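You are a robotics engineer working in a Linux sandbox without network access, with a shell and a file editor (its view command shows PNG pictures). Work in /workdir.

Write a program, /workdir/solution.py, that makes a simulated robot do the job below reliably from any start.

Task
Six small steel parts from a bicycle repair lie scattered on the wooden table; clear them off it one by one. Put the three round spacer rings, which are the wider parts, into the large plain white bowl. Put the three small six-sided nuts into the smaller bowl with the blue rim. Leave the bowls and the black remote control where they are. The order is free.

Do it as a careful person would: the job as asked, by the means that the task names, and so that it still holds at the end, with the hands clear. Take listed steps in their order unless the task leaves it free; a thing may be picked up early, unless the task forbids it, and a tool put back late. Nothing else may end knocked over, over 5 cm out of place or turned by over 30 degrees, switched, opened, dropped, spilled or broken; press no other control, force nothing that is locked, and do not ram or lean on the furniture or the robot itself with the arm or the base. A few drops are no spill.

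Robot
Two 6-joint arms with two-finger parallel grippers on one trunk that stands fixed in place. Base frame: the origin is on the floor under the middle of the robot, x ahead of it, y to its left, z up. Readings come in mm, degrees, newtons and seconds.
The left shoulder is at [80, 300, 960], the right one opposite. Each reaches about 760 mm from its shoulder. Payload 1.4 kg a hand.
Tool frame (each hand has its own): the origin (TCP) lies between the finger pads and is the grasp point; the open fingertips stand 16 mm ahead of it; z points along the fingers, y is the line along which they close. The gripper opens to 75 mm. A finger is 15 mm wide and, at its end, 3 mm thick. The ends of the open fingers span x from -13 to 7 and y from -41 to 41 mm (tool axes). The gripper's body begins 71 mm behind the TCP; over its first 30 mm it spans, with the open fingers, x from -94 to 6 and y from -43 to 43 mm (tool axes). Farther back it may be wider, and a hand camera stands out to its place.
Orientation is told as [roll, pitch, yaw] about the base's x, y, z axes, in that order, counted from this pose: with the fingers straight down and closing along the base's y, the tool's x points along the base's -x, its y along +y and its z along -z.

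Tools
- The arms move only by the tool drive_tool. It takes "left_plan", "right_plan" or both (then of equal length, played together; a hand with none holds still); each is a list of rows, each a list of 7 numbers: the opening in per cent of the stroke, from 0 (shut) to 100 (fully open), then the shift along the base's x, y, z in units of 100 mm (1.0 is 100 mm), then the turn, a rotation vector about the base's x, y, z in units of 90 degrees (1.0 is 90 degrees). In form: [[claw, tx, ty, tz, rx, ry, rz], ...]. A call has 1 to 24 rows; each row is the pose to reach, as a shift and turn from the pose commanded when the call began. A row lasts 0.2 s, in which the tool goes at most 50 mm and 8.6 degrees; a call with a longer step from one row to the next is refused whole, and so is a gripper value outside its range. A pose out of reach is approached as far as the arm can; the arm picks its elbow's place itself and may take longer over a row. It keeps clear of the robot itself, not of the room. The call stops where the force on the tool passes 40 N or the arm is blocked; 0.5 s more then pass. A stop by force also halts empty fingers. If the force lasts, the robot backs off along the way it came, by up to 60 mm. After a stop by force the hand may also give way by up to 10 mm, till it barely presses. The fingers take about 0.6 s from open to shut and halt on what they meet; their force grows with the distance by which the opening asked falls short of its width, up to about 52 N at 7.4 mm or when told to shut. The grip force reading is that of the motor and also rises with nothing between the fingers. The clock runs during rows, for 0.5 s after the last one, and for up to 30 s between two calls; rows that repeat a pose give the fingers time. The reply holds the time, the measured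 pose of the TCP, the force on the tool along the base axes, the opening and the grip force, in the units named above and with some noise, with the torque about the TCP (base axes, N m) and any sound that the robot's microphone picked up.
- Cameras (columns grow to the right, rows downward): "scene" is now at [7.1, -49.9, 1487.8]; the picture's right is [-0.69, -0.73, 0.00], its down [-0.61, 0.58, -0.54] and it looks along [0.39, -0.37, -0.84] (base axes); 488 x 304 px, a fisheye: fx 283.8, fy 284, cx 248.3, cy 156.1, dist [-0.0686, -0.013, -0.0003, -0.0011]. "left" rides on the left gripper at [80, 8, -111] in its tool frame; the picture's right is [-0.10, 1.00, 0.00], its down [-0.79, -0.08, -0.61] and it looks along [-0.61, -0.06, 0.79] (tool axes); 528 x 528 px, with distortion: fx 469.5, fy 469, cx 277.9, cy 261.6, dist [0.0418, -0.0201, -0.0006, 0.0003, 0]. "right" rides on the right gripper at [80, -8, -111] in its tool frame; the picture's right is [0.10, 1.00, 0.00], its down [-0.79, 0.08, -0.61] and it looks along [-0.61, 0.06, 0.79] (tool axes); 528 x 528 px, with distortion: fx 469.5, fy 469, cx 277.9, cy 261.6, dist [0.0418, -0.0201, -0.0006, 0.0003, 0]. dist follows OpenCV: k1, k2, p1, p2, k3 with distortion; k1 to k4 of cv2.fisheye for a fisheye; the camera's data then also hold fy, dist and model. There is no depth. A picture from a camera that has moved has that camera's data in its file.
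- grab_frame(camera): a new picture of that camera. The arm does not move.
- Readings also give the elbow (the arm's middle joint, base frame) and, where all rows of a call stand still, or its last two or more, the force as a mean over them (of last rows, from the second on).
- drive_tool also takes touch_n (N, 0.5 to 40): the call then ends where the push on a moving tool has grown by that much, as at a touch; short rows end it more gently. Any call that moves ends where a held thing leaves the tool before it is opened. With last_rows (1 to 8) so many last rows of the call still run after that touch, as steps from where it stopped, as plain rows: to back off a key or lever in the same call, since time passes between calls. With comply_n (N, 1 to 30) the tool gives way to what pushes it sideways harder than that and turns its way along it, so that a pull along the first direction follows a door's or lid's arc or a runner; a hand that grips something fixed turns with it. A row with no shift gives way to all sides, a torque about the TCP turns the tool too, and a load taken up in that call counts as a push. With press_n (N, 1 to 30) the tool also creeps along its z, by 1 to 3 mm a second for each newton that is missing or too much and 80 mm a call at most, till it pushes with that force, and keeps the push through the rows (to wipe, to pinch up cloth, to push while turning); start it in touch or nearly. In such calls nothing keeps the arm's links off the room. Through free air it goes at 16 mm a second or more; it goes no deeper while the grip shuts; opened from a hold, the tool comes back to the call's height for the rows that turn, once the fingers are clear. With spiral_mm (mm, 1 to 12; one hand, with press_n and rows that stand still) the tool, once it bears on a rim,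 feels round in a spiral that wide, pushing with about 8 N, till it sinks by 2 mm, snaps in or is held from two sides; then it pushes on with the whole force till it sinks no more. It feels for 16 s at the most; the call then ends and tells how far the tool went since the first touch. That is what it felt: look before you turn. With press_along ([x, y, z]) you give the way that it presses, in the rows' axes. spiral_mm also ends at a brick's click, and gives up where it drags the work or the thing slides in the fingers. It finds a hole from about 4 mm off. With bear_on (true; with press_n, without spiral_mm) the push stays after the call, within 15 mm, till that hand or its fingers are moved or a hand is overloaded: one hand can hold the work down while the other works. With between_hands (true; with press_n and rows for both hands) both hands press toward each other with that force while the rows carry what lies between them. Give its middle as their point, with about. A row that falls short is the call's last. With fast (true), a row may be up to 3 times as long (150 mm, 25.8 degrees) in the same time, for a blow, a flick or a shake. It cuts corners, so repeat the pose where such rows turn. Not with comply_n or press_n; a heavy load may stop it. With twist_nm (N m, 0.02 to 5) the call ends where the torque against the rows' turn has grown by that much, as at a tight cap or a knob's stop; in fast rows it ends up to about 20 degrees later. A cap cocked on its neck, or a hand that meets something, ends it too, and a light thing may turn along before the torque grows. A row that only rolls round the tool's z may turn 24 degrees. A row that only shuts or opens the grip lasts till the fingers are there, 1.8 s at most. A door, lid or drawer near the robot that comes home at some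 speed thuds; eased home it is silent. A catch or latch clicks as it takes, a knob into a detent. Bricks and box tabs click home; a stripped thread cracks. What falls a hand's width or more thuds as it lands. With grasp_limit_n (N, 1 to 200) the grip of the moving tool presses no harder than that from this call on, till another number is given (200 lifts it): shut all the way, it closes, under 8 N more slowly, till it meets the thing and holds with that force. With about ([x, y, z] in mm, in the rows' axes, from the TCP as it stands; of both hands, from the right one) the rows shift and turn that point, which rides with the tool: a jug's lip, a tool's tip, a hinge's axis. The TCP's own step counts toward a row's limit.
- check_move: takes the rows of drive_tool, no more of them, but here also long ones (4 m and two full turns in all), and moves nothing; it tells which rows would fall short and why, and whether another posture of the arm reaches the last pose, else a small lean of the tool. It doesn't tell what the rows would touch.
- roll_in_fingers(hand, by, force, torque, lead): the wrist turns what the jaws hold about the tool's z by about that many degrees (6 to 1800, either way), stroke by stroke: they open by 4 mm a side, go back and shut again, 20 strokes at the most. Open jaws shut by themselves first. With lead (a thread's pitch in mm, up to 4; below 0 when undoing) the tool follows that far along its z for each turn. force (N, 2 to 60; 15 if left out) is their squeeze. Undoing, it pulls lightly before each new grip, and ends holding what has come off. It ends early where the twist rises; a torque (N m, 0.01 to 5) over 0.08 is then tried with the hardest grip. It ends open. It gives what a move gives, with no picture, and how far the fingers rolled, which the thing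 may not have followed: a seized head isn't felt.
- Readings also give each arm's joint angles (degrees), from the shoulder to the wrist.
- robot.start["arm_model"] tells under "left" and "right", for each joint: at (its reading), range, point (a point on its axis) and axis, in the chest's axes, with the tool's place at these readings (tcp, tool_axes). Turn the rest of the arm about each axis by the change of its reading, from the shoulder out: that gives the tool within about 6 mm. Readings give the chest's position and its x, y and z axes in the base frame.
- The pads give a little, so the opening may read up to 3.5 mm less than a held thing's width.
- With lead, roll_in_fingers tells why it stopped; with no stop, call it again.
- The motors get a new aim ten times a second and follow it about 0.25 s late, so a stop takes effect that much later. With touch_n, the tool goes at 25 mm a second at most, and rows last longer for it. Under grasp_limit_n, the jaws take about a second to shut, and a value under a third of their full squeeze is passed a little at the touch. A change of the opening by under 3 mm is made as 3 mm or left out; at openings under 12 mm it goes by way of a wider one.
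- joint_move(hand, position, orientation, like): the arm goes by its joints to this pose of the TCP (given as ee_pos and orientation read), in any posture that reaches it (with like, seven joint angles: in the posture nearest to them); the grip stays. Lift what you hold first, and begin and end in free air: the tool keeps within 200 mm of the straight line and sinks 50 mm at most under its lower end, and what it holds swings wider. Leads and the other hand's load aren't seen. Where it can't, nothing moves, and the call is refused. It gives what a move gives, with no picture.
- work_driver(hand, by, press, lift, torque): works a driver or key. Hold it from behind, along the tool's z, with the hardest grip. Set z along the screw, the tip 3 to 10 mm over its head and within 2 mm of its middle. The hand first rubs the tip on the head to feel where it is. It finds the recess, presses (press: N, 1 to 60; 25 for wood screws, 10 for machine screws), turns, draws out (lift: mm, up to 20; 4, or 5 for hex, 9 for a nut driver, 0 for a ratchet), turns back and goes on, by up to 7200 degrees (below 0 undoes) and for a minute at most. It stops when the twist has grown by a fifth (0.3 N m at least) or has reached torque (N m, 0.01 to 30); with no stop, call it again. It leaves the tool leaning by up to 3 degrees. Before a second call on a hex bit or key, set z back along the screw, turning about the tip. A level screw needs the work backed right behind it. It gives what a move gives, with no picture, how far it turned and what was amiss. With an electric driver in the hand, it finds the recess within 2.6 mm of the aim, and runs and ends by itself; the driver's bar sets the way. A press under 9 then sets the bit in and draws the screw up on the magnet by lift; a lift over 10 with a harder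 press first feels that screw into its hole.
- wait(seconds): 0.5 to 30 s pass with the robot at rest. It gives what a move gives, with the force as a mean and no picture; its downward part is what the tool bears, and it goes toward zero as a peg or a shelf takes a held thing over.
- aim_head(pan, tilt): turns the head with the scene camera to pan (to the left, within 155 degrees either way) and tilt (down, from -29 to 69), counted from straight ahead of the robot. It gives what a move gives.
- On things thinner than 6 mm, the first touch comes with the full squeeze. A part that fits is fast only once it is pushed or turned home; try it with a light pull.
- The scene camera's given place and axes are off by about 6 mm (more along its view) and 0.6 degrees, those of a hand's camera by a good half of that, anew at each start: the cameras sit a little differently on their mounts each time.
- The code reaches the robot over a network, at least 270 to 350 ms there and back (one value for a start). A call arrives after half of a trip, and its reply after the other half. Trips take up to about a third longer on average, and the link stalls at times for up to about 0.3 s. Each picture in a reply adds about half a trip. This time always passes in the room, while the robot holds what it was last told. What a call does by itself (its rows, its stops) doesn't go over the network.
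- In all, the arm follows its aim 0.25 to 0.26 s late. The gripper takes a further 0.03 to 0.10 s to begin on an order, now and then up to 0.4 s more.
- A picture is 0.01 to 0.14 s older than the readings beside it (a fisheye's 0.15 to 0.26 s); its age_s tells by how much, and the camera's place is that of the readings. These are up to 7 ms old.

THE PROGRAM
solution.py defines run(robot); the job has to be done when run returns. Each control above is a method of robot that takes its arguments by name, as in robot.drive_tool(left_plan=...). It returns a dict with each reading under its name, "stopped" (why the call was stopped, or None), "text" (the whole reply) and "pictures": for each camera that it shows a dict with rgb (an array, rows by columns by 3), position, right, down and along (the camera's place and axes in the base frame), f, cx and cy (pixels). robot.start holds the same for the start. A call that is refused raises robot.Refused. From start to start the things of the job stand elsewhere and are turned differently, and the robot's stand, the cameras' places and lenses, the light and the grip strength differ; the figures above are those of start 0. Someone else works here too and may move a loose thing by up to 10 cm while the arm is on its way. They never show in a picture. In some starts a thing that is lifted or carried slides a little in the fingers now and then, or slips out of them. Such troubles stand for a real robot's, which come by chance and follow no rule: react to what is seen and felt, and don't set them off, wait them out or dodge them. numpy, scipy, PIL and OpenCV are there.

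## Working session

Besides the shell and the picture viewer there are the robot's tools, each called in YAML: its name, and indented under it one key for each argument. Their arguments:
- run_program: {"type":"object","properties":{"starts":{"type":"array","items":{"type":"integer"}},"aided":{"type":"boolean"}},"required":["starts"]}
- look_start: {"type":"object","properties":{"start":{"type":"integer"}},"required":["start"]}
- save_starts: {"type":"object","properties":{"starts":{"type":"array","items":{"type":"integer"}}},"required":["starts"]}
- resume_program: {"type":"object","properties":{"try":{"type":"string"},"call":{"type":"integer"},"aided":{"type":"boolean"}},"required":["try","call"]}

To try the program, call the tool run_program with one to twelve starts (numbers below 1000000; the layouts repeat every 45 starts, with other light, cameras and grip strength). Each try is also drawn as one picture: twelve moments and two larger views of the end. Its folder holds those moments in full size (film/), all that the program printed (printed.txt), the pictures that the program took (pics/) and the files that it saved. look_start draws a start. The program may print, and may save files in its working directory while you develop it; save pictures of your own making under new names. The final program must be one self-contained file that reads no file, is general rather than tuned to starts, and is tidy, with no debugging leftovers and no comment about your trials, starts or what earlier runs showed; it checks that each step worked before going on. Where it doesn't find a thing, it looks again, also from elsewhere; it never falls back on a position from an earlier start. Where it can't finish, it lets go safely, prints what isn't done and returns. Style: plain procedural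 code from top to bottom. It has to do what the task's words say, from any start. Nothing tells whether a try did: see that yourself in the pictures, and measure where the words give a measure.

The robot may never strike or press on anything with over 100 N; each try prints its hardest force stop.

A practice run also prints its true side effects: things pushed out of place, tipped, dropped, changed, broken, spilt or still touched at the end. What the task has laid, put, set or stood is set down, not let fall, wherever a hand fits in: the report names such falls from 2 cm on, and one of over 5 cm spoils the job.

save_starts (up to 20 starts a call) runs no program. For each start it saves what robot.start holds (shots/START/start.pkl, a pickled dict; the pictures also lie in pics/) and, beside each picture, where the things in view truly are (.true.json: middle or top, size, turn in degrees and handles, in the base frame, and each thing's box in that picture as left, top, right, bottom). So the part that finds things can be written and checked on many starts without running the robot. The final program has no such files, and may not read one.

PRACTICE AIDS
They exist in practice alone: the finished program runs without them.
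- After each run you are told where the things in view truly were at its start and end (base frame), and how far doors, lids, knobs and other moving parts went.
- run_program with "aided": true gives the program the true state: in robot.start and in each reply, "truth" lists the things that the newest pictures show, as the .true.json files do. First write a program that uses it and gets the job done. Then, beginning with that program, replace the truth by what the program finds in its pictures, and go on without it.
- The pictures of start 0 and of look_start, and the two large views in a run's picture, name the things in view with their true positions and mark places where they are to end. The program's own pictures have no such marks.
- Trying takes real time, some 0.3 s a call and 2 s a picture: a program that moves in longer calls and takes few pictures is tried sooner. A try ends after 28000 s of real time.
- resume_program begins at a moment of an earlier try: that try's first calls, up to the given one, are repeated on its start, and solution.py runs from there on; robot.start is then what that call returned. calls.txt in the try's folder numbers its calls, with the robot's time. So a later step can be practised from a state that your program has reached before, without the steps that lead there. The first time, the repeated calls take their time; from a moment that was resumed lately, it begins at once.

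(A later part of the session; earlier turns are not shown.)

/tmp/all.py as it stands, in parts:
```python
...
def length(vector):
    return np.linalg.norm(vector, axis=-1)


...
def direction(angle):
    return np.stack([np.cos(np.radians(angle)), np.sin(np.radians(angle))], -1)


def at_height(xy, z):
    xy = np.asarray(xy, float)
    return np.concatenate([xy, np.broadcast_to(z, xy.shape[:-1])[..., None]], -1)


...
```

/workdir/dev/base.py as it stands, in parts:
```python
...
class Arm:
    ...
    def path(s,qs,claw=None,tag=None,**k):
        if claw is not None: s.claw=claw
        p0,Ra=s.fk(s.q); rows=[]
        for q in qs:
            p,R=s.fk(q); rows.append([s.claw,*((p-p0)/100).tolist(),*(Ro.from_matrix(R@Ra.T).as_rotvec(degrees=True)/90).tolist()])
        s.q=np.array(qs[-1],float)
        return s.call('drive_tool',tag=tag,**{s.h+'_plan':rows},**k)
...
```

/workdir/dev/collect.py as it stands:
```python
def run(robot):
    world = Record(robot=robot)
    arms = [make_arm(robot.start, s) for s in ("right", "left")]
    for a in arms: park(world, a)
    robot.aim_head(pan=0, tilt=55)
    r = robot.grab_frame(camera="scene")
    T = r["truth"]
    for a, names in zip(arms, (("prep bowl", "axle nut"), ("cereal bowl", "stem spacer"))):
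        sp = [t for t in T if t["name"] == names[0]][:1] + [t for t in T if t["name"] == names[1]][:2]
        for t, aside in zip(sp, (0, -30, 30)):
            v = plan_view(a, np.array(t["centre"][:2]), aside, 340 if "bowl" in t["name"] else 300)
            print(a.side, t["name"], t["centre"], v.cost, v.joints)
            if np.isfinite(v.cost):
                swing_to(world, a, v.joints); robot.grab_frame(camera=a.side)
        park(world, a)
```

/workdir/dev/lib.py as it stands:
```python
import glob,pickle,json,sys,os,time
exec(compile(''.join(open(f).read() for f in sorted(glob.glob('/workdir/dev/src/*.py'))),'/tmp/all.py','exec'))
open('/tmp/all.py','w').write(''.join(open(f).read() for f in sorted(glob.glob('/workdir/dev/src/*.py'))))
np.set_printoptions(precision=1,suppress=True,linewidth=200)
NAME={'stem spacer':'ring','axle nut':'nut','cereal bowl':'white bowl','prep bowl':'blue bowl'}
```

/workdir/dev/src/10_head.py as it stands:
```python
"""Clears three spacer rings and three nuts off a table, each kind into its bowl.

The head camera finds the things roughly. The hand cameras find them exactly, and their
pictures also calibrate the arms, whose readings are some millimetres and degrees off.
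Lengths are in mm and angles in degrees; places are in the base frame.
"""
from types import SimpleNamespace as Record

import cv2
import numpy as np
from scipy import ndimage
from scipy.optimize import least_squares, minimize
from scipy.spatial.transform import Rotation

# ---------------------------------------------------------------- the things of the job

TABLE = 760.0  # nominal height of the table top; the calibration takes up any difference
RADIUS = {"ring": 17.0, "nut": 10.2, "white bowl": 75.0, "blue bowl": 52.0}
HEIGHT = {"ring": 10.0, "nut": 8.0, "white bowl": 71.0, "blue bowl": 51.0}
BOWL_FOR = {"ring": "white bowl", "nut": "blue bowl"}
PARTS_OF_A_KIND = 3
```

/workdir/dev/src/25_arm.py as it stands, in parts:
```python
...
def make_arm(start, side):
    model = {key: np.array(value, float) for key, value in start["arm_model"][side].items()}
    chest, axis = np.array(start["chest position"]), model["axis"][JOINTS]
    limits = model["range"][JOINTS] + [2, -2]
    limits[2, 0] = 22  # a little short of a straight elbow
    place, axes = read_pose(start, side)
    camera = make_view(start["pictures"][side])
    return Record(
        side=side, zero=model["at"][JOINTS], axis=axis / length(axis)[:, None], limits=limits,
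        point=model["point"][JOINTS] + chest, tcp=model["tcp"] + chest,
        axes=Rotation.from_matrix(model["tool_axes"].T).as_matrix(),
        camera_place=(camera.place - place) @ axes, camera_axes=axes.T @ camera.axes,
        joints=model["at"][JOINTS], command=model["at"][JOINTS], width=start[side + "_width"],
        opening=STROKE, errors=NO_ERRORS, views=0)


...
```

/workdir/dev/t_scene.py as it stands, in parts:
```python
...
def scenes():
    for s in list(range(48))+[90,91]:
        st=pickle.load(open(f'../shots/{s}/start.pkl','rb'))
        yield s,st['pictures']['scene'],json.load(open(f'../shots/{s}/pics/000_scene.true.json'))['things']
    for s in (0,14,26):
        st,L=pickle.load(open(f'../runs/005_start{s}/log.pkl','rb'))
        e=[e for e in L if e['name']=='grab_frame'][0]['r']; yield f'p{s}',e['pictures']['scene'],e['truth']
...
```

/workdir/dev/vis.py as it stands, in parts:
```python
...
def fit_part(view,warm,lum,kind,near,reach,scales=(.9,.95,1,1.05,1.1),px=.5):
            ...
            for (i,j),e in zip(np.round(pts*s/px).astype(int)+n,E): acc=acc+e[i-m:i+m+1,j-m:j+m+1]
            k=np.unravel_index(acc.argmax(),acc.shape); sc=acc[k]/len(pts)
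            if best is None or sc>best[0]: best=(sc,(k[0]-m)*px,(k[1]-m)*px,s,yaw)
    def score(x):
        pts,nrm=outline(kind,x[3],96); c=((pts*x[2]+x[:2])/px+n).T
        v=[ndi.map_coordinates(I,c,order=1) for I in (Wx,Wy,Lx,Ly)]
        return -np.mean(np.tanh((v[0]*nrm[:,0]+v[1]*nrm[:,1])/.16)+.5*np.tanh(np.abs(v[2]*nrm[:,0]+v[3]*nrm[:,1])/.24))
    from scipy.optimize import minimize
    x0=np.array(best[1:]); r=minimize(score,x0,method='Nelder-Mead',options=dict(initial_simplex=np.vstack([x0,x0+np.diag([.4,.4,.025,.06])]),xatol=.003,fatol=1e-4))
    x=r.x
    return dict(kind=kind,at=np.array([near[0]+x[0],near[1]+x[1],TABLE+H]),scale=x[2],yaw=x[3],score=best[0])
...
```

run_program:
  starts: [6,26,29,36,37,39,3,25,22,10,19,12]
  aided: true

```text
start 6: the program ran to its end; ended at 21 s after 18 calls; force stops 0; side effects: none; picture: runs/008_start6/film.png
truly, at the start (base frame, mm): stem spacer middle [558.0, 172.0, 765.0], turned -71.0 degrees; cereal bowl middle [498.0, -36.0, 796.0], turned -77.0 degrees; stem spacer middle [343.0, 77.0, 765.0], turned 8.0 degrees; stem spacer middle [308.0, -76.0, 765.0], turned 9.0 degrees; axle nut middle [321.0, -155.0, 764.0], turned 120.0 degrees; prep bowl middle [515.0, -201.0, 786.0], turned 2.0 degrees; axle nut middle [370.0, -158.0, 764.0], turned 139.0 degrees; axle nut middle [429.0, -302.0, 764.0], turned -30.0 degrees
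truly, at the end (base frame, mm): stem spacer middle [558.0, 172.0, 765.0], turned -71.0 degrees; cereal bowl middle [498.0, -36.0, 796.0], turned -77.0 degrees; stem spacer middle [343.0, 77.0, 765.0], turned 8.0 degrees; stem spacer middle [308.0, -76.0, 765.0], turned 9.0 degrees; prep bowl middle [515.0, -201.0, 786.0], turned 2.0 degrees; axle nut middle [370.0, -158.0, 764.0], turned 139.0 degrees; axle nut middle [429.0, -302.0, 764.0], turned -30.0 degrees
truly, parts that move: remote power button slides from 0 (shut) to 4 (open) mm: -0 at the start, -0 to -0 on the way, -0 at the end; remote channel button slides from 0 (shut) to 4 (open) mm: -0 at the start, -0 to -0 on the way, -0 at the end
right prep bowl [515.0, -201.0, 786.0] 5.0 [11.5 34.7 63.6 76.7 89.9 -0.8]
right axle nut [321.0, -155.0, 764.0] 0.0 [ 27.4   8.4 107.9  63.6  90.   28.3]
right axle nut [370.0, -158.0, 764.0] 0.0 [ 24.8  18.4  95.5  66.1  90.  -29.9]
left cereal bowl [498.0, -36.0, 796.0] 10.0 [36.9 51.8 35.2 83.  89.9 -0.6]
left stem spacer [558.0, 172.0, 765.0] 10.0 [ 11.1  46.8  52.   72.8  84.5 -32.9]
left stem spacer [343.0, 77.0, 765.0] 0.0 [37.  21.6 90.9 67.5 90.  28.8]

start 26: the program ran to its end; ended at 22 s after 18 calls; force stops 0; side effects: none; picture: runs/008_start26/film.png
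truly, at the start (base frame, mm): stem spacer middle [485.0, 370.0, 765.0], turned 119.0 degrees; cereal bowl middle [615.0, 147.0, 796.0], turned -14.0 degrees; stem spacer middle [492.0, 227.0, 765.0], turned -83.0 degrees; stem spacer middle [414.0, -47.0, 765.0], turned 35.0 degrees; axle nut middle [567.0, -189.0, 764.0], turned -52.0 degrees; prep bowl middle [703.0, -60.0, 786.0], turned 30.0 degrees; axle nut middle [545.0, -13.0, 764.0], turned 25.0 degrees; axle nut middle [487.0, -162.0, 764.0], turned 76.0 degrees
truly, at the end (base frame, mm): stem spacer middle [485.0, 370.0, 765.0], turned 119.0 degrees; cereal bowl middle [615.0, 147.0, 796.0], turned -14.0 degrees; stem spacer middle [492.0, 227.0, 765.0], turned -83.0 degrees; stem spacer middle [414.0, -47.0, 765.0], turned 35.0 degrees; prep bowl middle [703.0, -60.0, 786.0], turned 30.0 degrees
truly, parts that move: remote power button slides from 0 (shut) to 4 (open) mm: -0 at the start, -0 to -0 on the way, -0 at the end; remote channel button slides from 0 (shut) to 4 (open) mm: -0 at the start, -0 to -0 on the way, -0 at the end
right prep bowl [703.0, -60.0, 786.0] 25.0 [19.9 61.9 24.6 68.6 89.7 -0.5]
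right axle nut [567.0, -189.0, 764.0] 10.0 [14.8 47.2 51.4 73.  95.4 32.1]
right axle nut [545.0, -13.0, 764.0] 15.0 [ 25.8  55.1  38.4  74.1  81.5 -33.9]
left cereal bowl [615.0, 147.0, 796.0] 15.0 [14.9 44.7 50.1 70.2 89.9 -0.5]
left stem spacer [485.0, 370.0, 765.0] 0.0 [ -9.1  39.4  63.6  76.9  90.  -29.7]
left stem spacer [492.0, 227.0, 765.0] 0.0 [ 8.7 40.8 61.4 77.8 90.  29.1]

start 29: the program ran to its end; ended at 21 s after 18 calls; force stops 0; side effects: none; picture: runs/008_start29/film.png
truly, at the start (base frame, mm): stem spacer middle [486.0, 326.0, 765.0], turned 112.0 degrees; cereal bowl middle [546.0, 120.0, 796.0], turned 174.0 degrees; stem spacer middle [417.0, 108.0, 765.0], turned 128.0 degrees; stem spacer middle [423.0, 26.0, 765.0], turned 58.0 degrees; axle nut middle [320.0, -215.0, 764.0], turned 2.0 degrees; prep bowl middle [536.0, -131.0, 786.0], turned 7.0 degrees; axle nut middle [355.0, -61.0, 764.0], turned 131.0 degrees; axle nut middle [351.0, -296.0, 764.0], turned 11.0 degrees
truly, at the end (base frame, mm): stem spacer middle [486.0, 326.0, 765.0], turned 112.0 degrees; cereal bowl middle [546.0, 120.0, 796.0], turned 174.0 degrees; stem spacer middle [417.0, 108.0, 765.0], turned 128.0 degrees; stem spacer middle [423.0, 26.0, 765.0], turned 58.0 degrees; axle nut middle [320.0, -215.0, 764.0], turned 2.0 degrees; prep bowl middle [536.0, -131.0, 786.0], turned 7.0 degrees; axle nut middle [351.0, -296.0, 764.0], turned 11.0 degrees
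truly, parts that move: remote power button slides from 0 (shut) to 4 (open) mm: -0 at the start, -0 to -0 on the way, -0 at the end; remote channel button slides from 0 (shut) to 4 (open) mm: -0 at the start, -0 to -0 on the way, -0 at the end
right prep bowl [536.0, -131.0, 786.0] 5.0 [18.8 48.1 40.9 86.  89.9 -0.7]
right axle nut [320.0, -215.0, 764.0] 0.0 [ 16.3   3.  113.9  63.1  90.   28.2]
right axle nut [355.0, -61.0, 764.0] 0.0 [ 39.1  26.9  83.5  69.6  90.  -29.9]
left cereal bowl [546.0, 120.0, 796.0] 10.0 [19.7 38.8 58.  73.2 89.9 -0.6]
left stem spacer [486.0, 326.0, 765.0] 0.0 [ -3.2  38.6  65.   76.4  90.  -29.8]
left stem spacer [417.0, 108.0, 765.0] 0.0 [27.2 32.2 75.4 72.5 90.  28.9]

start 36: the program ran to its end; ended at 22 s after 18 calls; force stops 0; side effects: none; picture: runs/008_start36/film.png
truly, at the start (base frame, mm): stem spacer middle [304.0, 287.0, 765.0], turned 175.0 degrees; cereal bowl middle [548.0, 59.0, 796.0], turned -67.0 degrees; stem spacer middle [355.0, 159.0, 765.0], turned 64.0 degrees; stem spacer middle [351.0, -41.0, 765.0], turned 76.0 degrees; axle nut middle [434.0, -304.0, 764.0], turned 88.0 degrees; prep bowl middle [464.0, -190.0, 786.0], turned -22.0 degrees; axle nut middle [267.0, -218.0, 764.0], turned -96.0 degrees; axle nut middle [315.0, -328.0, 764.0], turned 128.0 degrees
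truly, at the end (base frame, mm): stem spacer middle [304.0, 287.0, 765.0], turned 175.0 degrees; cereal bowl middle [548.0, 59.0, 796.0], turned -67.0 degrees; stem spacer middle [355.0, 159.0, 765.0], turned 64.0 degrees; stem spacer middle [351.0, -41.0, 765.0], turned 76.0 degrees; axle nut middle [434.0, -304.0, 764.0], turned 88.0 degrees; prep bowl middle [464.0, -190.0, 786.0], turned -22.0 degrees; axle nut middle [267.0, -218.0, 764.0], turned -96.0 degrees; axle nut middle [315.0, -328.0, 764.0], turned 128.0 degrees
truly, parts that move: remote power button slides from 0 (shut) to 4 (open) mm: -0 at the start, -0 to -0 on the way, -0 at the end; remote channel button slides from 0 (shut) to 4 (open) mm: -0 at the start, -0 to -0 on the way, -0 at the end
right prep bowl [464.0, -190.0, 786.0] 0.0 [14.4 32.6 66.4 81.  90.  -0.8]
right axle nut [434.0, -304.0, 764.0] 0.0 [-1.9 24.8 86.5 68.7 90.  28.7]
right axle nut [267.0, -218.0, 764.0] 0.0 [ 22.   -7.1 123.6  63.5  90.  -29.7]
left cereal bowl [548.0, 59.0, 796.0] 10.0 [25.6 48.1 41.9 80.  89.9 -0.7]
left stem spacer [304.0, 287.0, 765.0] 0.0 [  3.4  -2.4 119.2  63.2  90.  -29.7]
left stem spacer [355.0, 159.0, 765.0] 0.0 [ 24.1  14.5 100.4  65.1  90.   28.6]

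start 37: the program ran to its end; ended at 22 s after 18 calls; force stops 0; side effects: none; picture: runs/008_start37/film.png
truly, at the start (base frame, mm): stem spacer middle [459.0, 317.0, 765.0], turned 23.0 degrees; cereal bowl middle [552.0, 134.0, 796.0], turned 120.0 degrees; stem spacer middle [407.0, 168.0, 765.0], turned -55.0 degrees; stem spacer middle [410.0, 53.0, 765.0], turned -125.0 degrees; axle nut middle [537.0, -208.0, 764.0], turned 11.0 degrees; prep bowl middle [517.0, -119.0, 786.0], turned -102.0 degrees; axle nut middle [292.0, -215.0, 764.0], turned -136.0 degrees; axle nut middle [291.0, -265.0, 764.0], turned 65.0 degrees
truly, at the end (base frame, mm): stem spacer middle [459.0, 317.0, 765.0], turned 23.0 degrees; cereal bowl middle [552.0, 134.0, 796.0], turned 120.0 degrees; stem spacer middle [407.0, 168.0, 765.0], turned -55.0 degrees; stem spacer middle [410.0, 53.0, 765.0], turned -125.0 degrees; axle nut middle [537.0, -208.0, 764.0], turned 11.0 degrees; prep bowl middle [517.0, -119.0, 786.0], turned -102.0 degrees; axle nut middle [292.0, -215.0, 764.0], turned -136.0 degrees; axle nut middle [291.0, -265.0, 764.0], turned 65.0 degrees
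truly, parts that move: remote power button slides from 0 (shut) to 4 (open) mm: -0 at the start, -0 to -0 on the way, -0 at the end; remote channel button slides from 0 (shut) to 4 (open) mm: -0 at the start, -0 to -0 on the way, -0 at the end
right prep bowl [517.0, -119.0, 786.0] 5.0 [20.9 42.7 50.2 82.1 89.9 -0.7]
right axle nut [537.0, -208.0, 764.0] 5.0 [11.7 46.  52.7 77.  92.5 30.7]
right axle nut [292.0, -215.0, 764.0] 0.0 [ 20.3  -1.8 118.7  63.1  90.  -29.8]
left cereal bowl [552.0, 134.0, 796.0] 10.0 [18.  39.  57.8 73.3 89.9 -0.6]
left stem spacer [459.0, 317.0, 765.0] 0.0 [ -2.2  31.5  76.5  72.1  90.  -29.8]
left stem spacer [407.0, 168.0, 765.0] 0.0 [19.6 24.1 87.4 68.5 90.  28.8]

start 39: the program ran to its end; ended at 21 s after 18 calls; force stops 0; side effects: none; picture: runs/008_start39/film.png
truly, at the start (base frame, mm): stem spacer middle [349.0, 210.0, 765.0], turned -62.0 degrees; cereal bowl middle [580.0, 26.0, 796.0], turned -96.0 degrees; stem spacer middle [414.0, 136.0, 765.0], turned -18.0 degrees; stem spacer middle [457.0, -165.0, 765.0], turned 12.0 degrees; axle nut middle [491.0, -259.0, 764.0], turned -116.0 degrees; prep bowl middle [578.0, -162.0, 786.0], turned 149.0 degrees; axle nut middle [440.0, -13.0, 764.0], turned 19.0 degrees; axle nut middle [531.0, -304.0, 764.0], turned 13.0 degrees
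truly, at the end (base frame, mm): stem spacer middle [349.0, 210.0, 765.0], turned -62.0 degrees; cereal bowl middle [580.0, 26.0, 796.0], turned -96.0 degrees; stem spacer middle [414.0, 136.0, 765.0], turned -18.0 degrees; stem spacer middle [457.0, -165.0, 765.0], turned 12.0 degrees; axle nut middle [491.0, -259.0, 764.0], turned -116.0 degrees; prep bowl middle [578.0, -162.0, 786.0], turned 149.0 degrees; axle nut middle [440.0, -13.0, 764.0], turned 19.0 degrees; axle nut middle [531.0, -304.0, 764.0], turned 13.0 degrees
truly, parts that move: remote power button slides from 0 (shut) to 4 (open) mm: -0 at the start, -0 to -0 on the way, -0 at the end
right prep bowl [578.0, -162.0, 786.0] 10.0 [14.3 45.  47.4 77.5 89.9 -0.6]
right axle nut [491.0, -259.0, 764.0] 0.0 [ 4.4 39.5 63.6 76.9 90.  28.9]
right axle nut [440.0, -13.0, 764.0] 5.0 [ 35.5  44.4  55.4  76.   87.4 -31.4]
left cereal bowl [580.0, 26.0, 796.0] 15.0 [27.2 49.7 41.2 74.1 89.9 -0.6]
left stem spacer [349.0, 210.0, 765.0] 0.0 [ 17.6  10.  105.9  64.1  90.  -29.7]
left stem spacer [414.0, 136.0, 765.0] 0.0 [23.8 28.4 81.1 70.5 90.  28.9]

start 3: the program ran to its end; ended at 21 s after 18 calls; force stops 0; side effects: none; picture: runs/008_start3/film.png
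truly, at the start (base frame, mm): stem spacer middle [565.0, 102.0, 765.0], turned 127.0 degrees; cereal bowl middle [695.0, 36.0, 796.0], turned -88.0 degrees; stem spacer middle [495.0, -48.0, 765.0], turned 144.0 degrees; stem spacer middle [509.0, -105.0, 765.0], turned 95.0 degrees; axle nut middle [695.0, -360.0, 764.0], turned 15.0 degrees; prep bowl middle [809.0, -145.0, 786.0], turned -139.0 degrees; axle nut middle [632.0, -203.0, 764.0], turned 144.0 degrees; axle nut middle [504.0, -292.0, 764.0], turned 115.0 degrees
truly, at the end (base frame, mm): stem spacer middle [565.0, 102.0, 765.0], turned 127.0 degrees; cereal bowl middle [695.0, 36.0, 796.0], turned -88.0 degrees; stem spacer middle [495.0, -48.0, 765.0], turned 144.0 degrees; stem spacer middle [509.0, -105.0, 765.0], turned 95.0 degrees; axle nut middle [695.0, -360.0, 764.0], turned 15.0 degrees; prep bowl middle [809.0, -145.0, 786.0], turned -139.0 degrees; axle nut middle [632.0, -203.0, 764.0], turned 144.0 degrees; axle nut middle [504.0, -292.0, 764.0], turned 115.0 degrees
right prep bowl [809.0, -145.0, 786.0] 43.0 [11.  49.  53.  42.9 89.6 -0.6]
right axle nut [695.0, -360.0, 764.0] 33.0 [  3.4  51.3  44.2  64.5 105.4  36.1]
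right axle nut [632.0, -203.0, 764.0] 22.5 [  7.   56.9  35.3  73.5  85.5 -17.1]
left cereal bowl [695.0, 36.0, 796.0] 25.0 [22.1 63.2 22.  69.8 89.8 -0.4]
left stem spacer [565.0, 102.0, 765.0] 10.0 [ 18.4  61.2  25.3  85.2  84.6 -32.6]
left stem spacer [495.0, -48.0, 765.0] 15.0 [42.9 50.6 46.7 70.2 98.4 33.3]

start 25: the program ran to its end; ended at 21 s after 18 calls; force stops 0; side effects: none; picture: runs/008_start25/film.png
truly, at the start (base frame, mm): stem spacer middle [678.0, 195.0, 765.0], turned -106.0 degrees; cereal bowl middle [765.0, 69.0, 796.0], turned -8.0 degrees; stem spacer middle [629.0, 119.0, 765.0], turned -62.0 degrees; stem spacer middle [590.0, -22.0, 765.0], turned 13.0 degrees; axle nut middle [763.0, -321.0, 764.0], turned 146.0 degrees; axle nut middle [635.0, -244.0, 764.0], turned 63.0 degrees
truly, at the end (base frame, mm): stem spacer middle [678.0, 195.0, 765.0], turned -106.0 degrees; cereal bowl middle [765.0, 69.0, 796.0], turned -8.0 degrees; stem spacer middle [629.0, 119.0, 765.0], turned -62.0 degrees; stem spacer middle [590.0, -22.0, 765.0], turned 13.0 degrees; prep bowl middle [815.0, -202.0, 786.0], turned -54.0 degrees; axle nut middle [635.0, -244.0, 764.0], turned 63.0 degrees
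right prep bowl [815.0, -202.0, 786.0] 43.0 [ 6.8 48.  54.6 42.4 89.6 -0.5]
right axle nut [763.0, -321.0, 764.0] 45.5 [ 3.3 54.5 42.6 54.3 99.8 17.5]
right axle nut [635.0, -244.0, 764.0] 15.0 [  1.   63.6  22.   81.6  81.6 -33.6]
left cereal bowl [765.0, 69.0, 796.0] 38.0 [17.4 55.7 34.8 59.4 89.6 -0.6]
left stem spacer [678.0, 195.0, 765.0] 33.0 [ -0.2  49.9  46.4  64.   74.3 -37.1]
left stem spacer [629.0, 119.0, 765.0] 28.0 [ 24.9  47.6  47.4  68.9 102.   35.6]

start 22: the program ran to its end; ended at 18 s after 15 calls; force stops 0; side effects: none; picture: runs/008_start22/film.png
truly, at the start (base frame, mm): stem spacer middle [560.0, 428.0, 765.0], turned 177.0 degrees; cereal bowl middle [614.0, 231.0, 796.0], turned -9.0 degrees; stem spacer middle [467.0, 195.0, 765.0], turned 142.0 degrees; stem spacer middle [400.0, 107.0, 765.0], turned 118.0 degrees; prep bowl middle [616.0, 4.0, 786.0], turned -108.0 degrees
truly, at the end (base frame, mm): stem spacer middle [560.0, 428.0, 765.0], turned 177.0 degrees; cereal bowl middle [614.0, 231.0, 796.0], turned -9.0 degrees; stem spacer middle [467.0, 195.0, 765.0], turned 142.0 degrees; stem spacer middle [400.0, 107.0, 765.0], turned 118.0 degrees; prep bowl middle [616.0, 4.0, 786.0], turned -108.0 degrees
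truly, parts that move: remote power button slides from 0 (shut) to 4 (open) mm: -0 at the start, -0 to -0 on the way, -0 at the end; remote channel button slides from 0 (shut) to 4 (open) mm: -0 at the start, -0 to -0 on the way, -0 at the end
right prep bowl [616.0, 4.0, 786.0] 20.0 [28.2 53.2 37.6 69.2 89.8 -0.4]
left cereal bowl [614.0, 231.0, 796.0] 10.0 [ 6.5 55.4 28.5 86.  89.9 -0.5]
left stem spacer [560.0, 428.0, 765.0] 10.0 [-17.6  47.5  50.8  73.4  84.5 -32.9]
left stem spacer [467.0, 195.0, 765.0] 0.0 [13.5 35.9 69.5 74.6 90.  29. ]

start 10: the program ran to its end; ended at 18 s after 16 calls; force stops 0; side effects: none; picture: runs/008_start10/film.png
truly, at the start (base frame, mm): stem spacer middle [712.0, 241.0, 765.0], turned 57.0 degrees; cereal bowl middle [692.0, 43.0, 796.0], turned -10.0 degrees; stem spacer middle [491.0, 77.0, 765.0], turned 132.0 degrees; stem spacer middle [502.0, -5.0, 765.0], turned -39.0 degrees; prep bowl middle [649.0, -161.0, 786.0], turned -161.0 degrees; axle nut middle [475.0, -335.0, 764.0], turned 61.0 degrees
truly, at the end (base frame, mm): stem spacer middle [712.0, 241.0, 765.0], turned 57.0 degrees; cereal bowl middle [692.0, 43.0, 796.0], turned -10.0 degrees; stem spacer middle [491.0, 77.0, 765.0], turned 132.0 degrees; stem spacer middle [502.0, -5.0, 765.0], turned -39.0 degrees; prep bowl middle [649.0, -161.0, 786.0], turned -161.0 degrees; axle nut middle [574.0, -284.0, 764.0], turned -156.0 degrees; axle nut middle [475.0, -335.0, 764.0], turned 61.0 degrees
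truly, parts that move: remote power button slides from 0 (shut) to 4 (open) mm: -0 at the start, -0 to -0 on the way, -0 at the end; remote channel button slides from 0 (shut) to 4 (open) mm: -0 at the start, -0 to -0 on the way, -0 at the end
right prep bowl [649.0, -161.0, 786.0] 20.0 [12.6 41.8 58.  60.2 89.8 -0.7]
right axle nut [475.0, -335.0, 764.0] 0.0 [-5.9 34.6 71.6 73.8 90.  28.9]
left cereal bowl [692.0, 43.0, 796.0] 25.0 [21.5 58.3 31.5 65.2 89.8 -0.5]
left stem spacer [712.0, 241.0, 765.0] 38.0 [ -6.3  49.8  50.6  56.2  70.7 -37.4]
left stem spacer [491.0, 77.0, 765.0] 5.0 [28.1 45.9 52.7 77.1 92.6 30.7]

start 19: the program ran to its end; ended at 19 s after 18 calls; force stops 0; side effects: none; picture: runs/008_start19/film.png
truly, at the start (base frame, mm): stem spacer middle [573.0, 269.0, 765.0], turned 20.0 degrees; cereal bowl middle [542.0, 125.0, 796.0], turned 175.0 degrees; stem spacer middle [488.0, 238.0, 765.0], turned 30.0 degrees; stem spacer middle [544.0, -52.0, 765.0], turned 124.0 degrees; axle nut middle [548.0, -246.0, 764.0], turned 83.0 degrees; prep bowl middle [772.0, -75.0, 786.0], turned -77.0 degrees; axle nut middle [495.0, -114.0, 764.0], turned -71.0 degrees; axle nut middle [608.0, -280.0, 764.0], turned -20.0 degrees
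truly, at the end (base frame, mm): stem spacer middle [573.0, 269.0, 765.0], turned 20.0 degrees; cereal bowl middle [542.0, 125.0, 796.0], turned 175.0 degrees; stem spacer middle [488.0, 238.0, 765.0], turned 30.0 degrees; stem spacer middle [544.0, -52.0, 765.0], turned 124.0 degrees; prep bowl middle [772.0, -75.0, 786.0], turned -77.0 degrees
truly, parts that move: remote power button slides from 0 (shut) to 4 (open) mm: -0 at the start, -0 to -0 on the way, -0 at the end
right prep bowl [772.0, -75.0, 786.0] 38.0 [16.9 57.3 32.4 60.3 89.7 -0.6]
right axle nut [548.0, -246.0, 764.0] 5.0 [ 7.3 47.6 50.  78.1 92.6 30.9]
right axle nut [495.0, -114.0, 764.0] 5.0 [ 21.5  42.7  58.5  74.5  87.4 -31.6]
left cereal bowl [542.0, 125.0, 796.0] 10.0 [19.4 36.9 61.3 71.8 89.9 -0.6]
left stem spacer [573.0, 269.0, 765.0] 10.0 [  0.2  46.6  52.5  72.5  84.5 -32.8]
left stem spacer [488.0, 238.0, 765.0] 0.0 [ 7.3 39.2 64.2 76.6 90.  29.1]

start 12: the program ran to its end; ended at 20 s after 18 calls; force stops 0; side effects: none; picture: runs/008_start12/film.png
truly, at the start (base frame, mm): stem spacer middle [581.0, 130.0, 765.0], turned 63.0 degrees; cereal bowl middle [732.0, 40.0, 796.0], turned 29.0 degrees; stem spacer middle [458.0, 27.0, 765.0], turned -125.0 degrees; stem spacer middle [479.0, -130.0, 765.0], turned 128.0 degrees; axle nut middle [591.0, -295.0, 764.0], turned 77.0 degrees; prep bowl middle [774.0, -203.0, 786.0], turned 97.0 degrees; axle nut middle [562.0, -169.0, 764.0], turned -166.0 degrees; axle nut middle [479.0, -234.0, 764.0], turned 129.0 degrees
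truly, at the end (base frame, mm): stem spacer middle [581.0, 130.0, 765.0], turned 63.0 degrees; cereal bowl middle [732.0, 40.0, 796.0], turned 29.0 degrees; stem spacer middle [458.0, 27.0, 765.0], turned -125.0 degrees; stem spacer middle [479.0, -130.0, 765.0], turned 128.0 degrees; axle nut middle [591.0, -295.0, 764.0], turned 77.0 degrees; prep bowl middle [774.0, -203.0, 786.0], turned 97.0 degrees; axle nut middle [479.0, -234.0, 764.0], turned 129.0 degrees
truly, parts that move: remote power button slides from 0 (shut) to 4 (open) mm: -0 at the start, -0 to -0 on the way, -0 at the end; remote channel button slides from 0 (shut) to 4 (open) mm: -0 at the start, -0 to -0 on the way, -0 at the end
right prep bowl [774.0, -203.0, 786.0] 30.0 [ 7.1 58.8 34.9 56.3 89.7 -0.6]
right axle nut [591.0, -295.0, 764.0] 10.0 [ 2.9 51.7 43.2 76.6 95.3 32. ]
right axle nut [562.0, -169.0, 764.0] 10.0 [ 11.3  48.8  48.4  74.3  84.5 -32.9]
left cereal bowl [732.0, 40.0, 796.0] 30.0 [20.6 58.1 36.2 55.7 89.7 -0.4]
left stem spacer [581.0, 130.0, 765.0] 15.0 [ 13.1  48.2  51.   68.4  81.5 -34. ]
left stem spacer [458.0, 27.0, 765.0] 5.0 [35.3 44.9 54.5 76.3 92.6 30.8]
```

```bash
cd /workdir/dev; cat >> lib.py <<'EOF'
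def logs(pat):
    for d in sorted(glob.glob('/workdir/runs/'+pat)):
        if os.path.exists(d+'/log.pkl'):
            st,L=pickle.load(open(d+'/log.pkl','rb')); yield d.split('/')[-1],st,L
def frames(L,cam=None):
    for i,e in enumerate(L):
        if e['name']=='grab_frame' and 'r' in e:
            for c,p in e['r']['pictures'].items():
                if cam is None or (cam=='hand' and c!='scene') or c==cam: yield i,c,p,e
def sheet(imgs,cols,path,scale=1):
    h=max(i.shape[0] for i in imgs); w=max(i.shape[1] for i in imgs)
    rows=(len(imgs)+cols-1)//cols; S=np.zeros((rows*h,cols*w,3),np.uint8)
    for k,i in enumerate(imgs): S[k//cols*h:k//cols*h+i.shape[0],k%cols*w:k%cols*w+i.shape[1]]=i
    if scale!=1: S=cv2.resize(S,None,fx=scale,fy=scale,interpolation=cv2.INTER_AREA)
    cv2.imwrite('/workdir/view/'+path,S[...,::-1])
def label(img,t):
    img=np.ascontiguousarray(img).copy(); cv2.putText(img,str(t),(4,16),0,.55,(255,0,255),2); return img
EOF
python3 - <<'EOF'
from lib import *
ims=[]
for n,st,L in logs('008*'):
    for i,c,p,e in frames(L,'scene'): ims.append(label(p['rgb'],n))
sheet(ims,3,'a.png')
EOF
```

```text
(no output)
```

View /workdir/view/a.png

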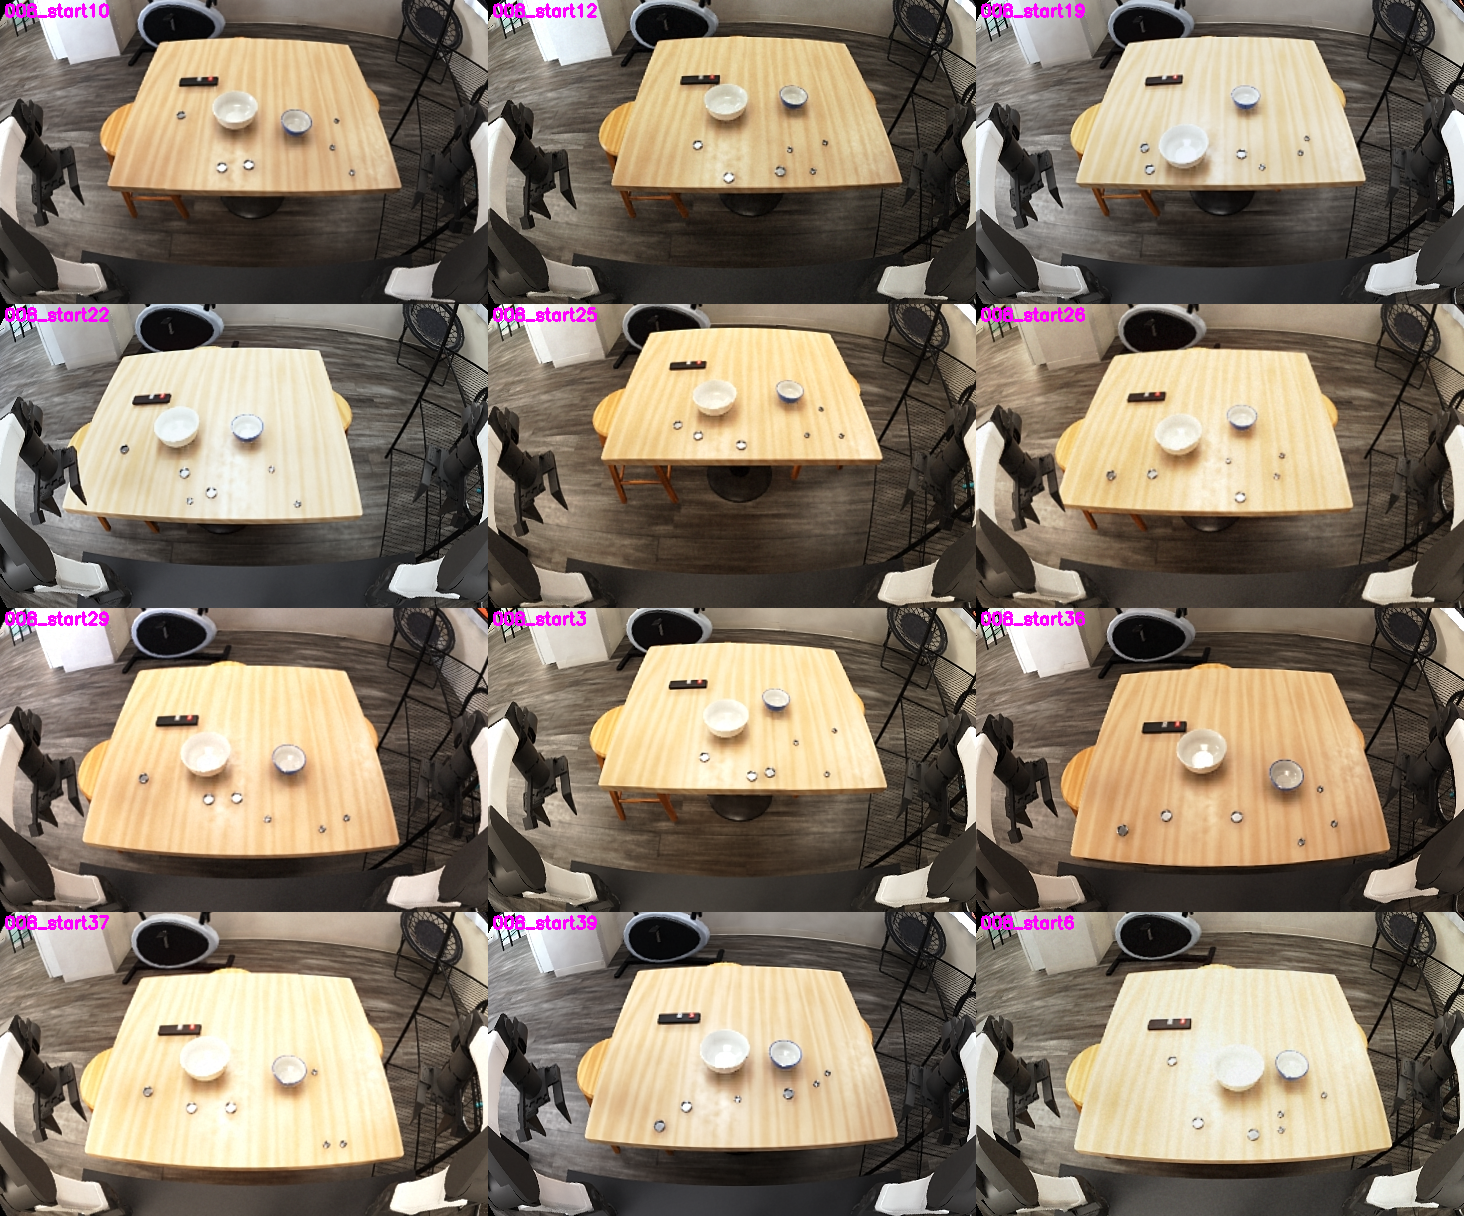

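```bash
cd /workdir/dev; python3 - <<'EOF'
from lib import *
ims=[]
for n,st,L in logs('008*'):
    f=list(frames(L,'hand'))
    if n[9:] in ('6','25','36','22','37','19','3'):
        for k in (0,len(f)-3,len(f)-1):
            i,c,p,e=f[k]; ims.append(label(p['rgb'],n[4:]+c))
sheet(ims[:20],5,'a.png',.58)
EOF
```

```text
(no output)
```

View /workdir/view/a.png

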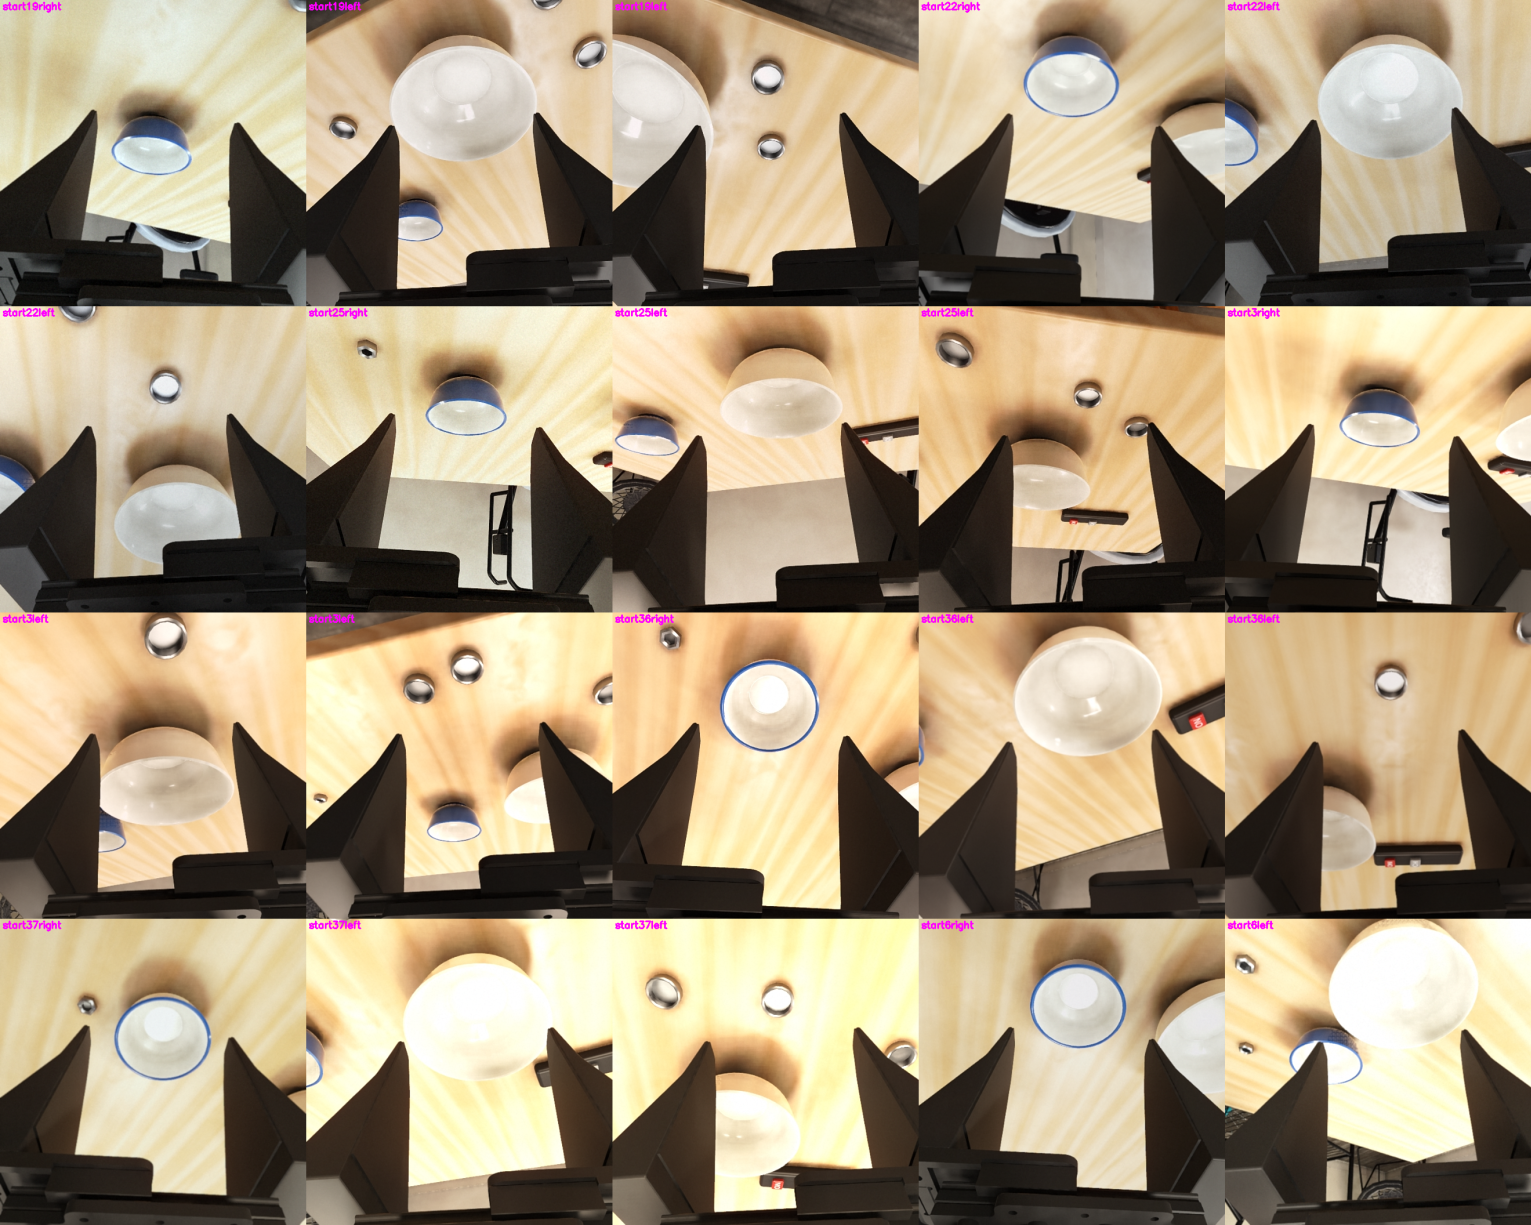

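```bash
cd /workdir/dev
cat > src/30_cam.py <<'EOF'


# ---------------------------------------------------------------- cameras

def make_view(picture):
    """A picture and its camera. Wood has warmth; steel and china have next to none."""
    rgb = cv2.GaussianBlur(np.asarray(picture["rgb"], np.float32), (0, 0), 0.6)
    value = rgb.max(2)
    patches = ndimage.label(value < 0.42 * np.percentile(value, 90))[0]
    gripper = np.isin(patches, patches[-1]) & (patches > 0)
    return Record(
        value=value, free=~ndimage.binary_dilation(gripper, iterations=4),
        warmth=np.log((0.6 * rgb[..., 0] + 0.4 * rgb[..., 1] + 12) / (rgb[..., 2] + 12)),
        light=np.log(rgb.mean(2) + 25),
        place=np.array(picture["position"], float),
        axes=Rotation.from_matrix(np.array([picture["right"], picture["down"], picture["along"]]).T).as_matrix(),
        focal=np.array([picture["f"], picture.get("fy", picture["f"])], float),
        centre=np.array([picture["cx"], picture["cy"]], float),
        dist=np.array(picture.get("dist", [0.0] * 5), float), fisheye=picture.get("model") == "fisheye")


def project(view, points):
    """Pixels at which points appear."""
    seen = (np.asarray(points, float) - view.place) @ view.axes
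    flat = seen[..., :2] / np.maximum(seen[..., 2:], 1.0)
    square = flat[..., :1] ** 2 + flat[..., 1:] ** 2 + 1e-12
    if view.fisheye:
        angle = np.arctan(np.sqrt(square))
        stretch = angle * np.polyval([*view.dist[3::-1], 1], angle ** 2) / np.sqrt(square)
    else:
        stretch = np.polyval([view.dist[1], view.dist[0], 1], np.minimum(square, 1.2))
    return view.centre + view.focal * flat * stretch


def sample(image, pixels):
    """An image's values at rows and columns of pixels; NaN outside the picture."""
    pixels = np.clip(pixels, -50, 5000).astype(np.float32)
    return cv2.remap(np.asarray(image, np.float32), pixels, None, cv2.INTER_LINEAR,
                     borderMode=cv2.BORDER_CONSTANT, borderValue=(np.nan,) * 4)


def sight_lines(view, pixels):
    """Lines of sight through pixels, in the camera's axes."""
    flat = (np.asarray(pixels, float) - view.centre) / view.focal
    for _ in range(8):
        flat = flat + (pixels - project(view, view.place + at_height(flat, 1.0) @ view.axes.T * 100)) / view.focal
    lines = at_height(flat, 1.0)
    return lines / length(lines)[..., None]
EOF
cat > src/40_find.py <<'EOF'


# ---------------------------------------------------------------- finding things in a picture

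def outline(kind, yaw, count):
    """Points of the edge that shows best: a part's top face, a bowl's rim. Yaw is a flat's normal."""
    angle = (np.arange(count) + 0.5) * 360 / count
    radius = EDGE_RADIUS[kind] / (np.cos(np.radians(angle % 60 - 30)) if kind == "nut" else np.ones(count))
    return radius[:, None] * direction(angle + yaw - 30)


def edge_slopes(view, blur):
    """Slopes of warmth and light along columns and rows; NaN on the gripper."""
    slopes = [ndimage.gaussian_filter(image, blur, order) * np.hypot(blur, 1)
              for image in (view.warmth, view.light) for order in ((0, 1), (1, 0))]
    return np.where(view.free[..., None], np.stack(slopes, -1), np.nan).astype(np.float32)


def outline_match(view, slopes, kind, outlines, softness=1.0):
    """How well outlines follow edges with warmer ground outside, and the share of each in view."""
    pixels = project(view, at_height(outlines, TABLE + HEIGHT[kind]))
    along = np.roll(pixels, -1, 1) - np.roll(pixels, 1, 1)
    along /= length(along)[..., None] + 1e-9
    outward = along[..., ::-1] * [-1, 1]
    found = sample(slopes, pixels) / softness
    warmer = (found[..., :2] * outward).sum(-1)
    across, lengthwise = (np.abs((found[..., 2:] * way).sum(-1)) for way in (outward, along))
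    evidence = np.tanh(warmer / EDGE_STEP[kind]) + 0.5 * (np.tanh(across / 0.1) - np.tanh(lengthwise / 0.1))
    share = np.isfinite(evidence).mean(-1)
    return np.nan_to_num(evidence).mean(-1) / np.maximum(share, 0.45), share


def fit_outline(view, slopes, kind, near):
    """Fits place, size and yaw of one thing, starting near it."""
    def misfit(values):
        points = values[:2] + values[2] * outline(kind, values[3], 120)
        return -outline_match(view, slopes, kind, points[None], softness=2.5)[0][0]

    yaws = range(0, 60, 10) if kind == "nut" else [0]
    start = min((np.r_[near, size, yaw] for size in (0.94, 1, 1.06) for yaw in yaws), key=misfit)
    simplex = start + np.vstack([np.zeros(4), np.diag([1.0, 1.0, 0.03, 6.0])])
    best = minimize(misfit, start, method="Nelder-Mead",
                    options={"initial_simplex": simplex, "xatol": 0.05, "fatol": 1e-3}).x
    score, share = outline_match(view, slopes, kind, (best[:2] + best[2] * outline(kind, best[3], 120))[None])
    return Record(kind=kind, place=best[:2], size=best[2], yaw=best[3], score=score[0], share=share[0])


def find_outlines(view, kind, reach, most):
    """The best fitting outlines of one kind within reach of the camera."""
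    is_part = kind in BOWL_FOR
    stride, blur = (3, 1.8) if is_part else (5, 3.0)
    beyond = 0 if is_part else 120
    rows, columns = view.value.shape
    pixels = np.stack(np.meshgrid(np.arange(-beyond, columns + beyond, stride),
                                  np.arange(-beyond, rows + beyond, stride)), -1)
    lines = sight_lines(view, pixels) @ view.axes.T
    distance = (TABLE + HEIGHT[kind] - view.place[2]) / np.minimum(lines[..., 2], -1e-6)
    places = view.place[:2] + distance[..., None] * lines[..., :2]
    near = (distance < reach) & (lines[..., 2] < -0.2)
    if not near.any():
        return []
    score = np.zeros(near.shape)
    score[near] = outline_match(view, edge_slopes(view, blur), kind, places[near, None] + outline(kind, 0, 24))[0]
    peaks = (score == ndimage.maximum_filter(score, 7)) & (score > 0.3)
    slopes = edge_slopes(view, 1.0)
    return [fit_outline(view, slopes, kind, place) for place in places[peaks][np.argsort(-score[peaks])[:most]]]
EOF
python3 - <<'EOF'
s=open('src/10_head.py').read()
s=s.replace('HEIGHT = {','EDGE_RADIUS = {"ring": 17.0, "nut": 9.5, "white bowl": 75.0, "blue bowl": 49.0}\nEDGE_STEP = {"ring": 0.05, "nut": 0.05, "white bowl": 0.025, "blue bowl": -0.05}\nHEIGHT = {')
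open('src/10_head.py','w').write(s)
EOF
cat > t_find.py <<'EOF'
from lib import *
from multiprocessing import Pool
def alltruth(st,L):
    T={}
    for r in [st]+[e['r'] for e in L if 'r' in e]:
        for t in r.get('truth') or []: T[(t['name'],tuple(np.round(t['centre'][:2])))]=t
    return list(T.values())
def job(a):
    n,i,c,p,T=a; v=make_view(p); out=[]; t0=time.time()
    for kind in RADIUS:
        for f in find_outlines(v,kind,1400 if c=='scene' else 600,8 if kind in BOWL_FOR else 2):
            d=[(length(f.place-t['centre'][:2]),NAME[t['name']]) for t in T]
            same=min([x for x,k in d if k==kind]+[999]); 
            dist=length(at_height(f.place,TABLE+HEIGHT[kind])-v.place)
            out.append(dict(n=n,i=i,c=c,kind=kind,same=same,near=min(d),f=f,dist=dist,inc=np.degrees(np.arccos((v.place[2]-TABLE-HEIGHT[kind])/dist))))
    return out,time.time()-t0
if __name__=='__main__':
    J=[]
    for n,st,L in logs(sys.argv[1]):
        T=alltruth(st,L)
        J+=[(n,i,c,p,T) for i,c,p,e in frames(L)]
    R=Pool(2).map(job,J); print('time',np.mean([r[1] for r in R]))
    R=[x for r in R for x in r[0]]; pickle.dump(R,open('/tmp/find.pkl','wb'))
    for cam in ('scene','hand'):
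        for kind in RADIUS:
            S=[r for r in R if r['kind']==kind and (r['c']=='scene')==(cam=='scene')]
            ok=[r for r in S if r['same']<28]; bad=[r for r in S if r['same']>=28]
            pc=lambda X,q:np.round(np.percentile(X,q),2).tolist() if len(X) else None
            print(cam,kind,len(ok),'score',pc([r['f'].score for r in ok],[0,5,10,25,50,100]),'size',pc([r['f'].size for r in ok],[5,50,95]),'| bad',len(bad),pc([r['f'].score for r in bad],[50,90,97,100]))
EOF
OMP_NUM_THREADS=1 python3 t_find.py '008*'
```

```text
multiprocessing.pool.RemoteTraceback: 
"""
Traceback (most recent call last):
  File "/workdir/dev/t_find.py", line 12, in job
    d=[(length(f.place-t['centre'][:2]),NAME[t['name']]) for t in T]
                                        ~~~~^^^^^^^^^^^
KeyError: 'television remote'
"""

The above exception was the direct cause of the following exception:

Traceback (most recent call last):
  File "/workdir/dev/t_find.py", line 22, in <module>
    R=Pool(2).map(job,J); print('time',np.mean([r[1] for r in R]))
KeyError: 'television remote'
```

```bash
cd /workdir/dev; sed -i "s/'prep bowl':'blue bowl'}/'prep bowl':'blue bowl','television remote':'remote'}/" lib.py; export OMP_NUM_THREADS=1 OPENBLAS_NUM_THREADS=1; python3 t_find.py '008*'; python3 - <<'EOF'
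from lib import *
from t_find import alltruth
for n,st,L in logs('008*'):
    T=alltruth(st,L); print(n,len(T),[ (t['centre'],t['size'],t['yaw']) for t in T if 'remote' in t['name']])
EOF
```

```text
multiprocessing.pool.RemoteTraceback: 
"""
Traceback (most recent call last):
  File "/workdir/dev/t_find.py", line 12, in job
    d=[(length(f.place-t['centre'][:2]),NAME[t['name']]) for t in T]
                                        ~~~~^^^^^^^^^^^
KeyError: 'bay table'
"""

The above exception was the direct cause of the following exception:

Traceback (most recent call last):
  File "/workdir/dev/t_find.py", line 22, in <module>
    R=Pool(2).map(job,J); print('time',np.mean([r[1] for r in R]))
KeyError: 'bay table'
Traceback (most recent call last):
  File "<stdin>", line 4, in <module>
KeyError: 'size'
```

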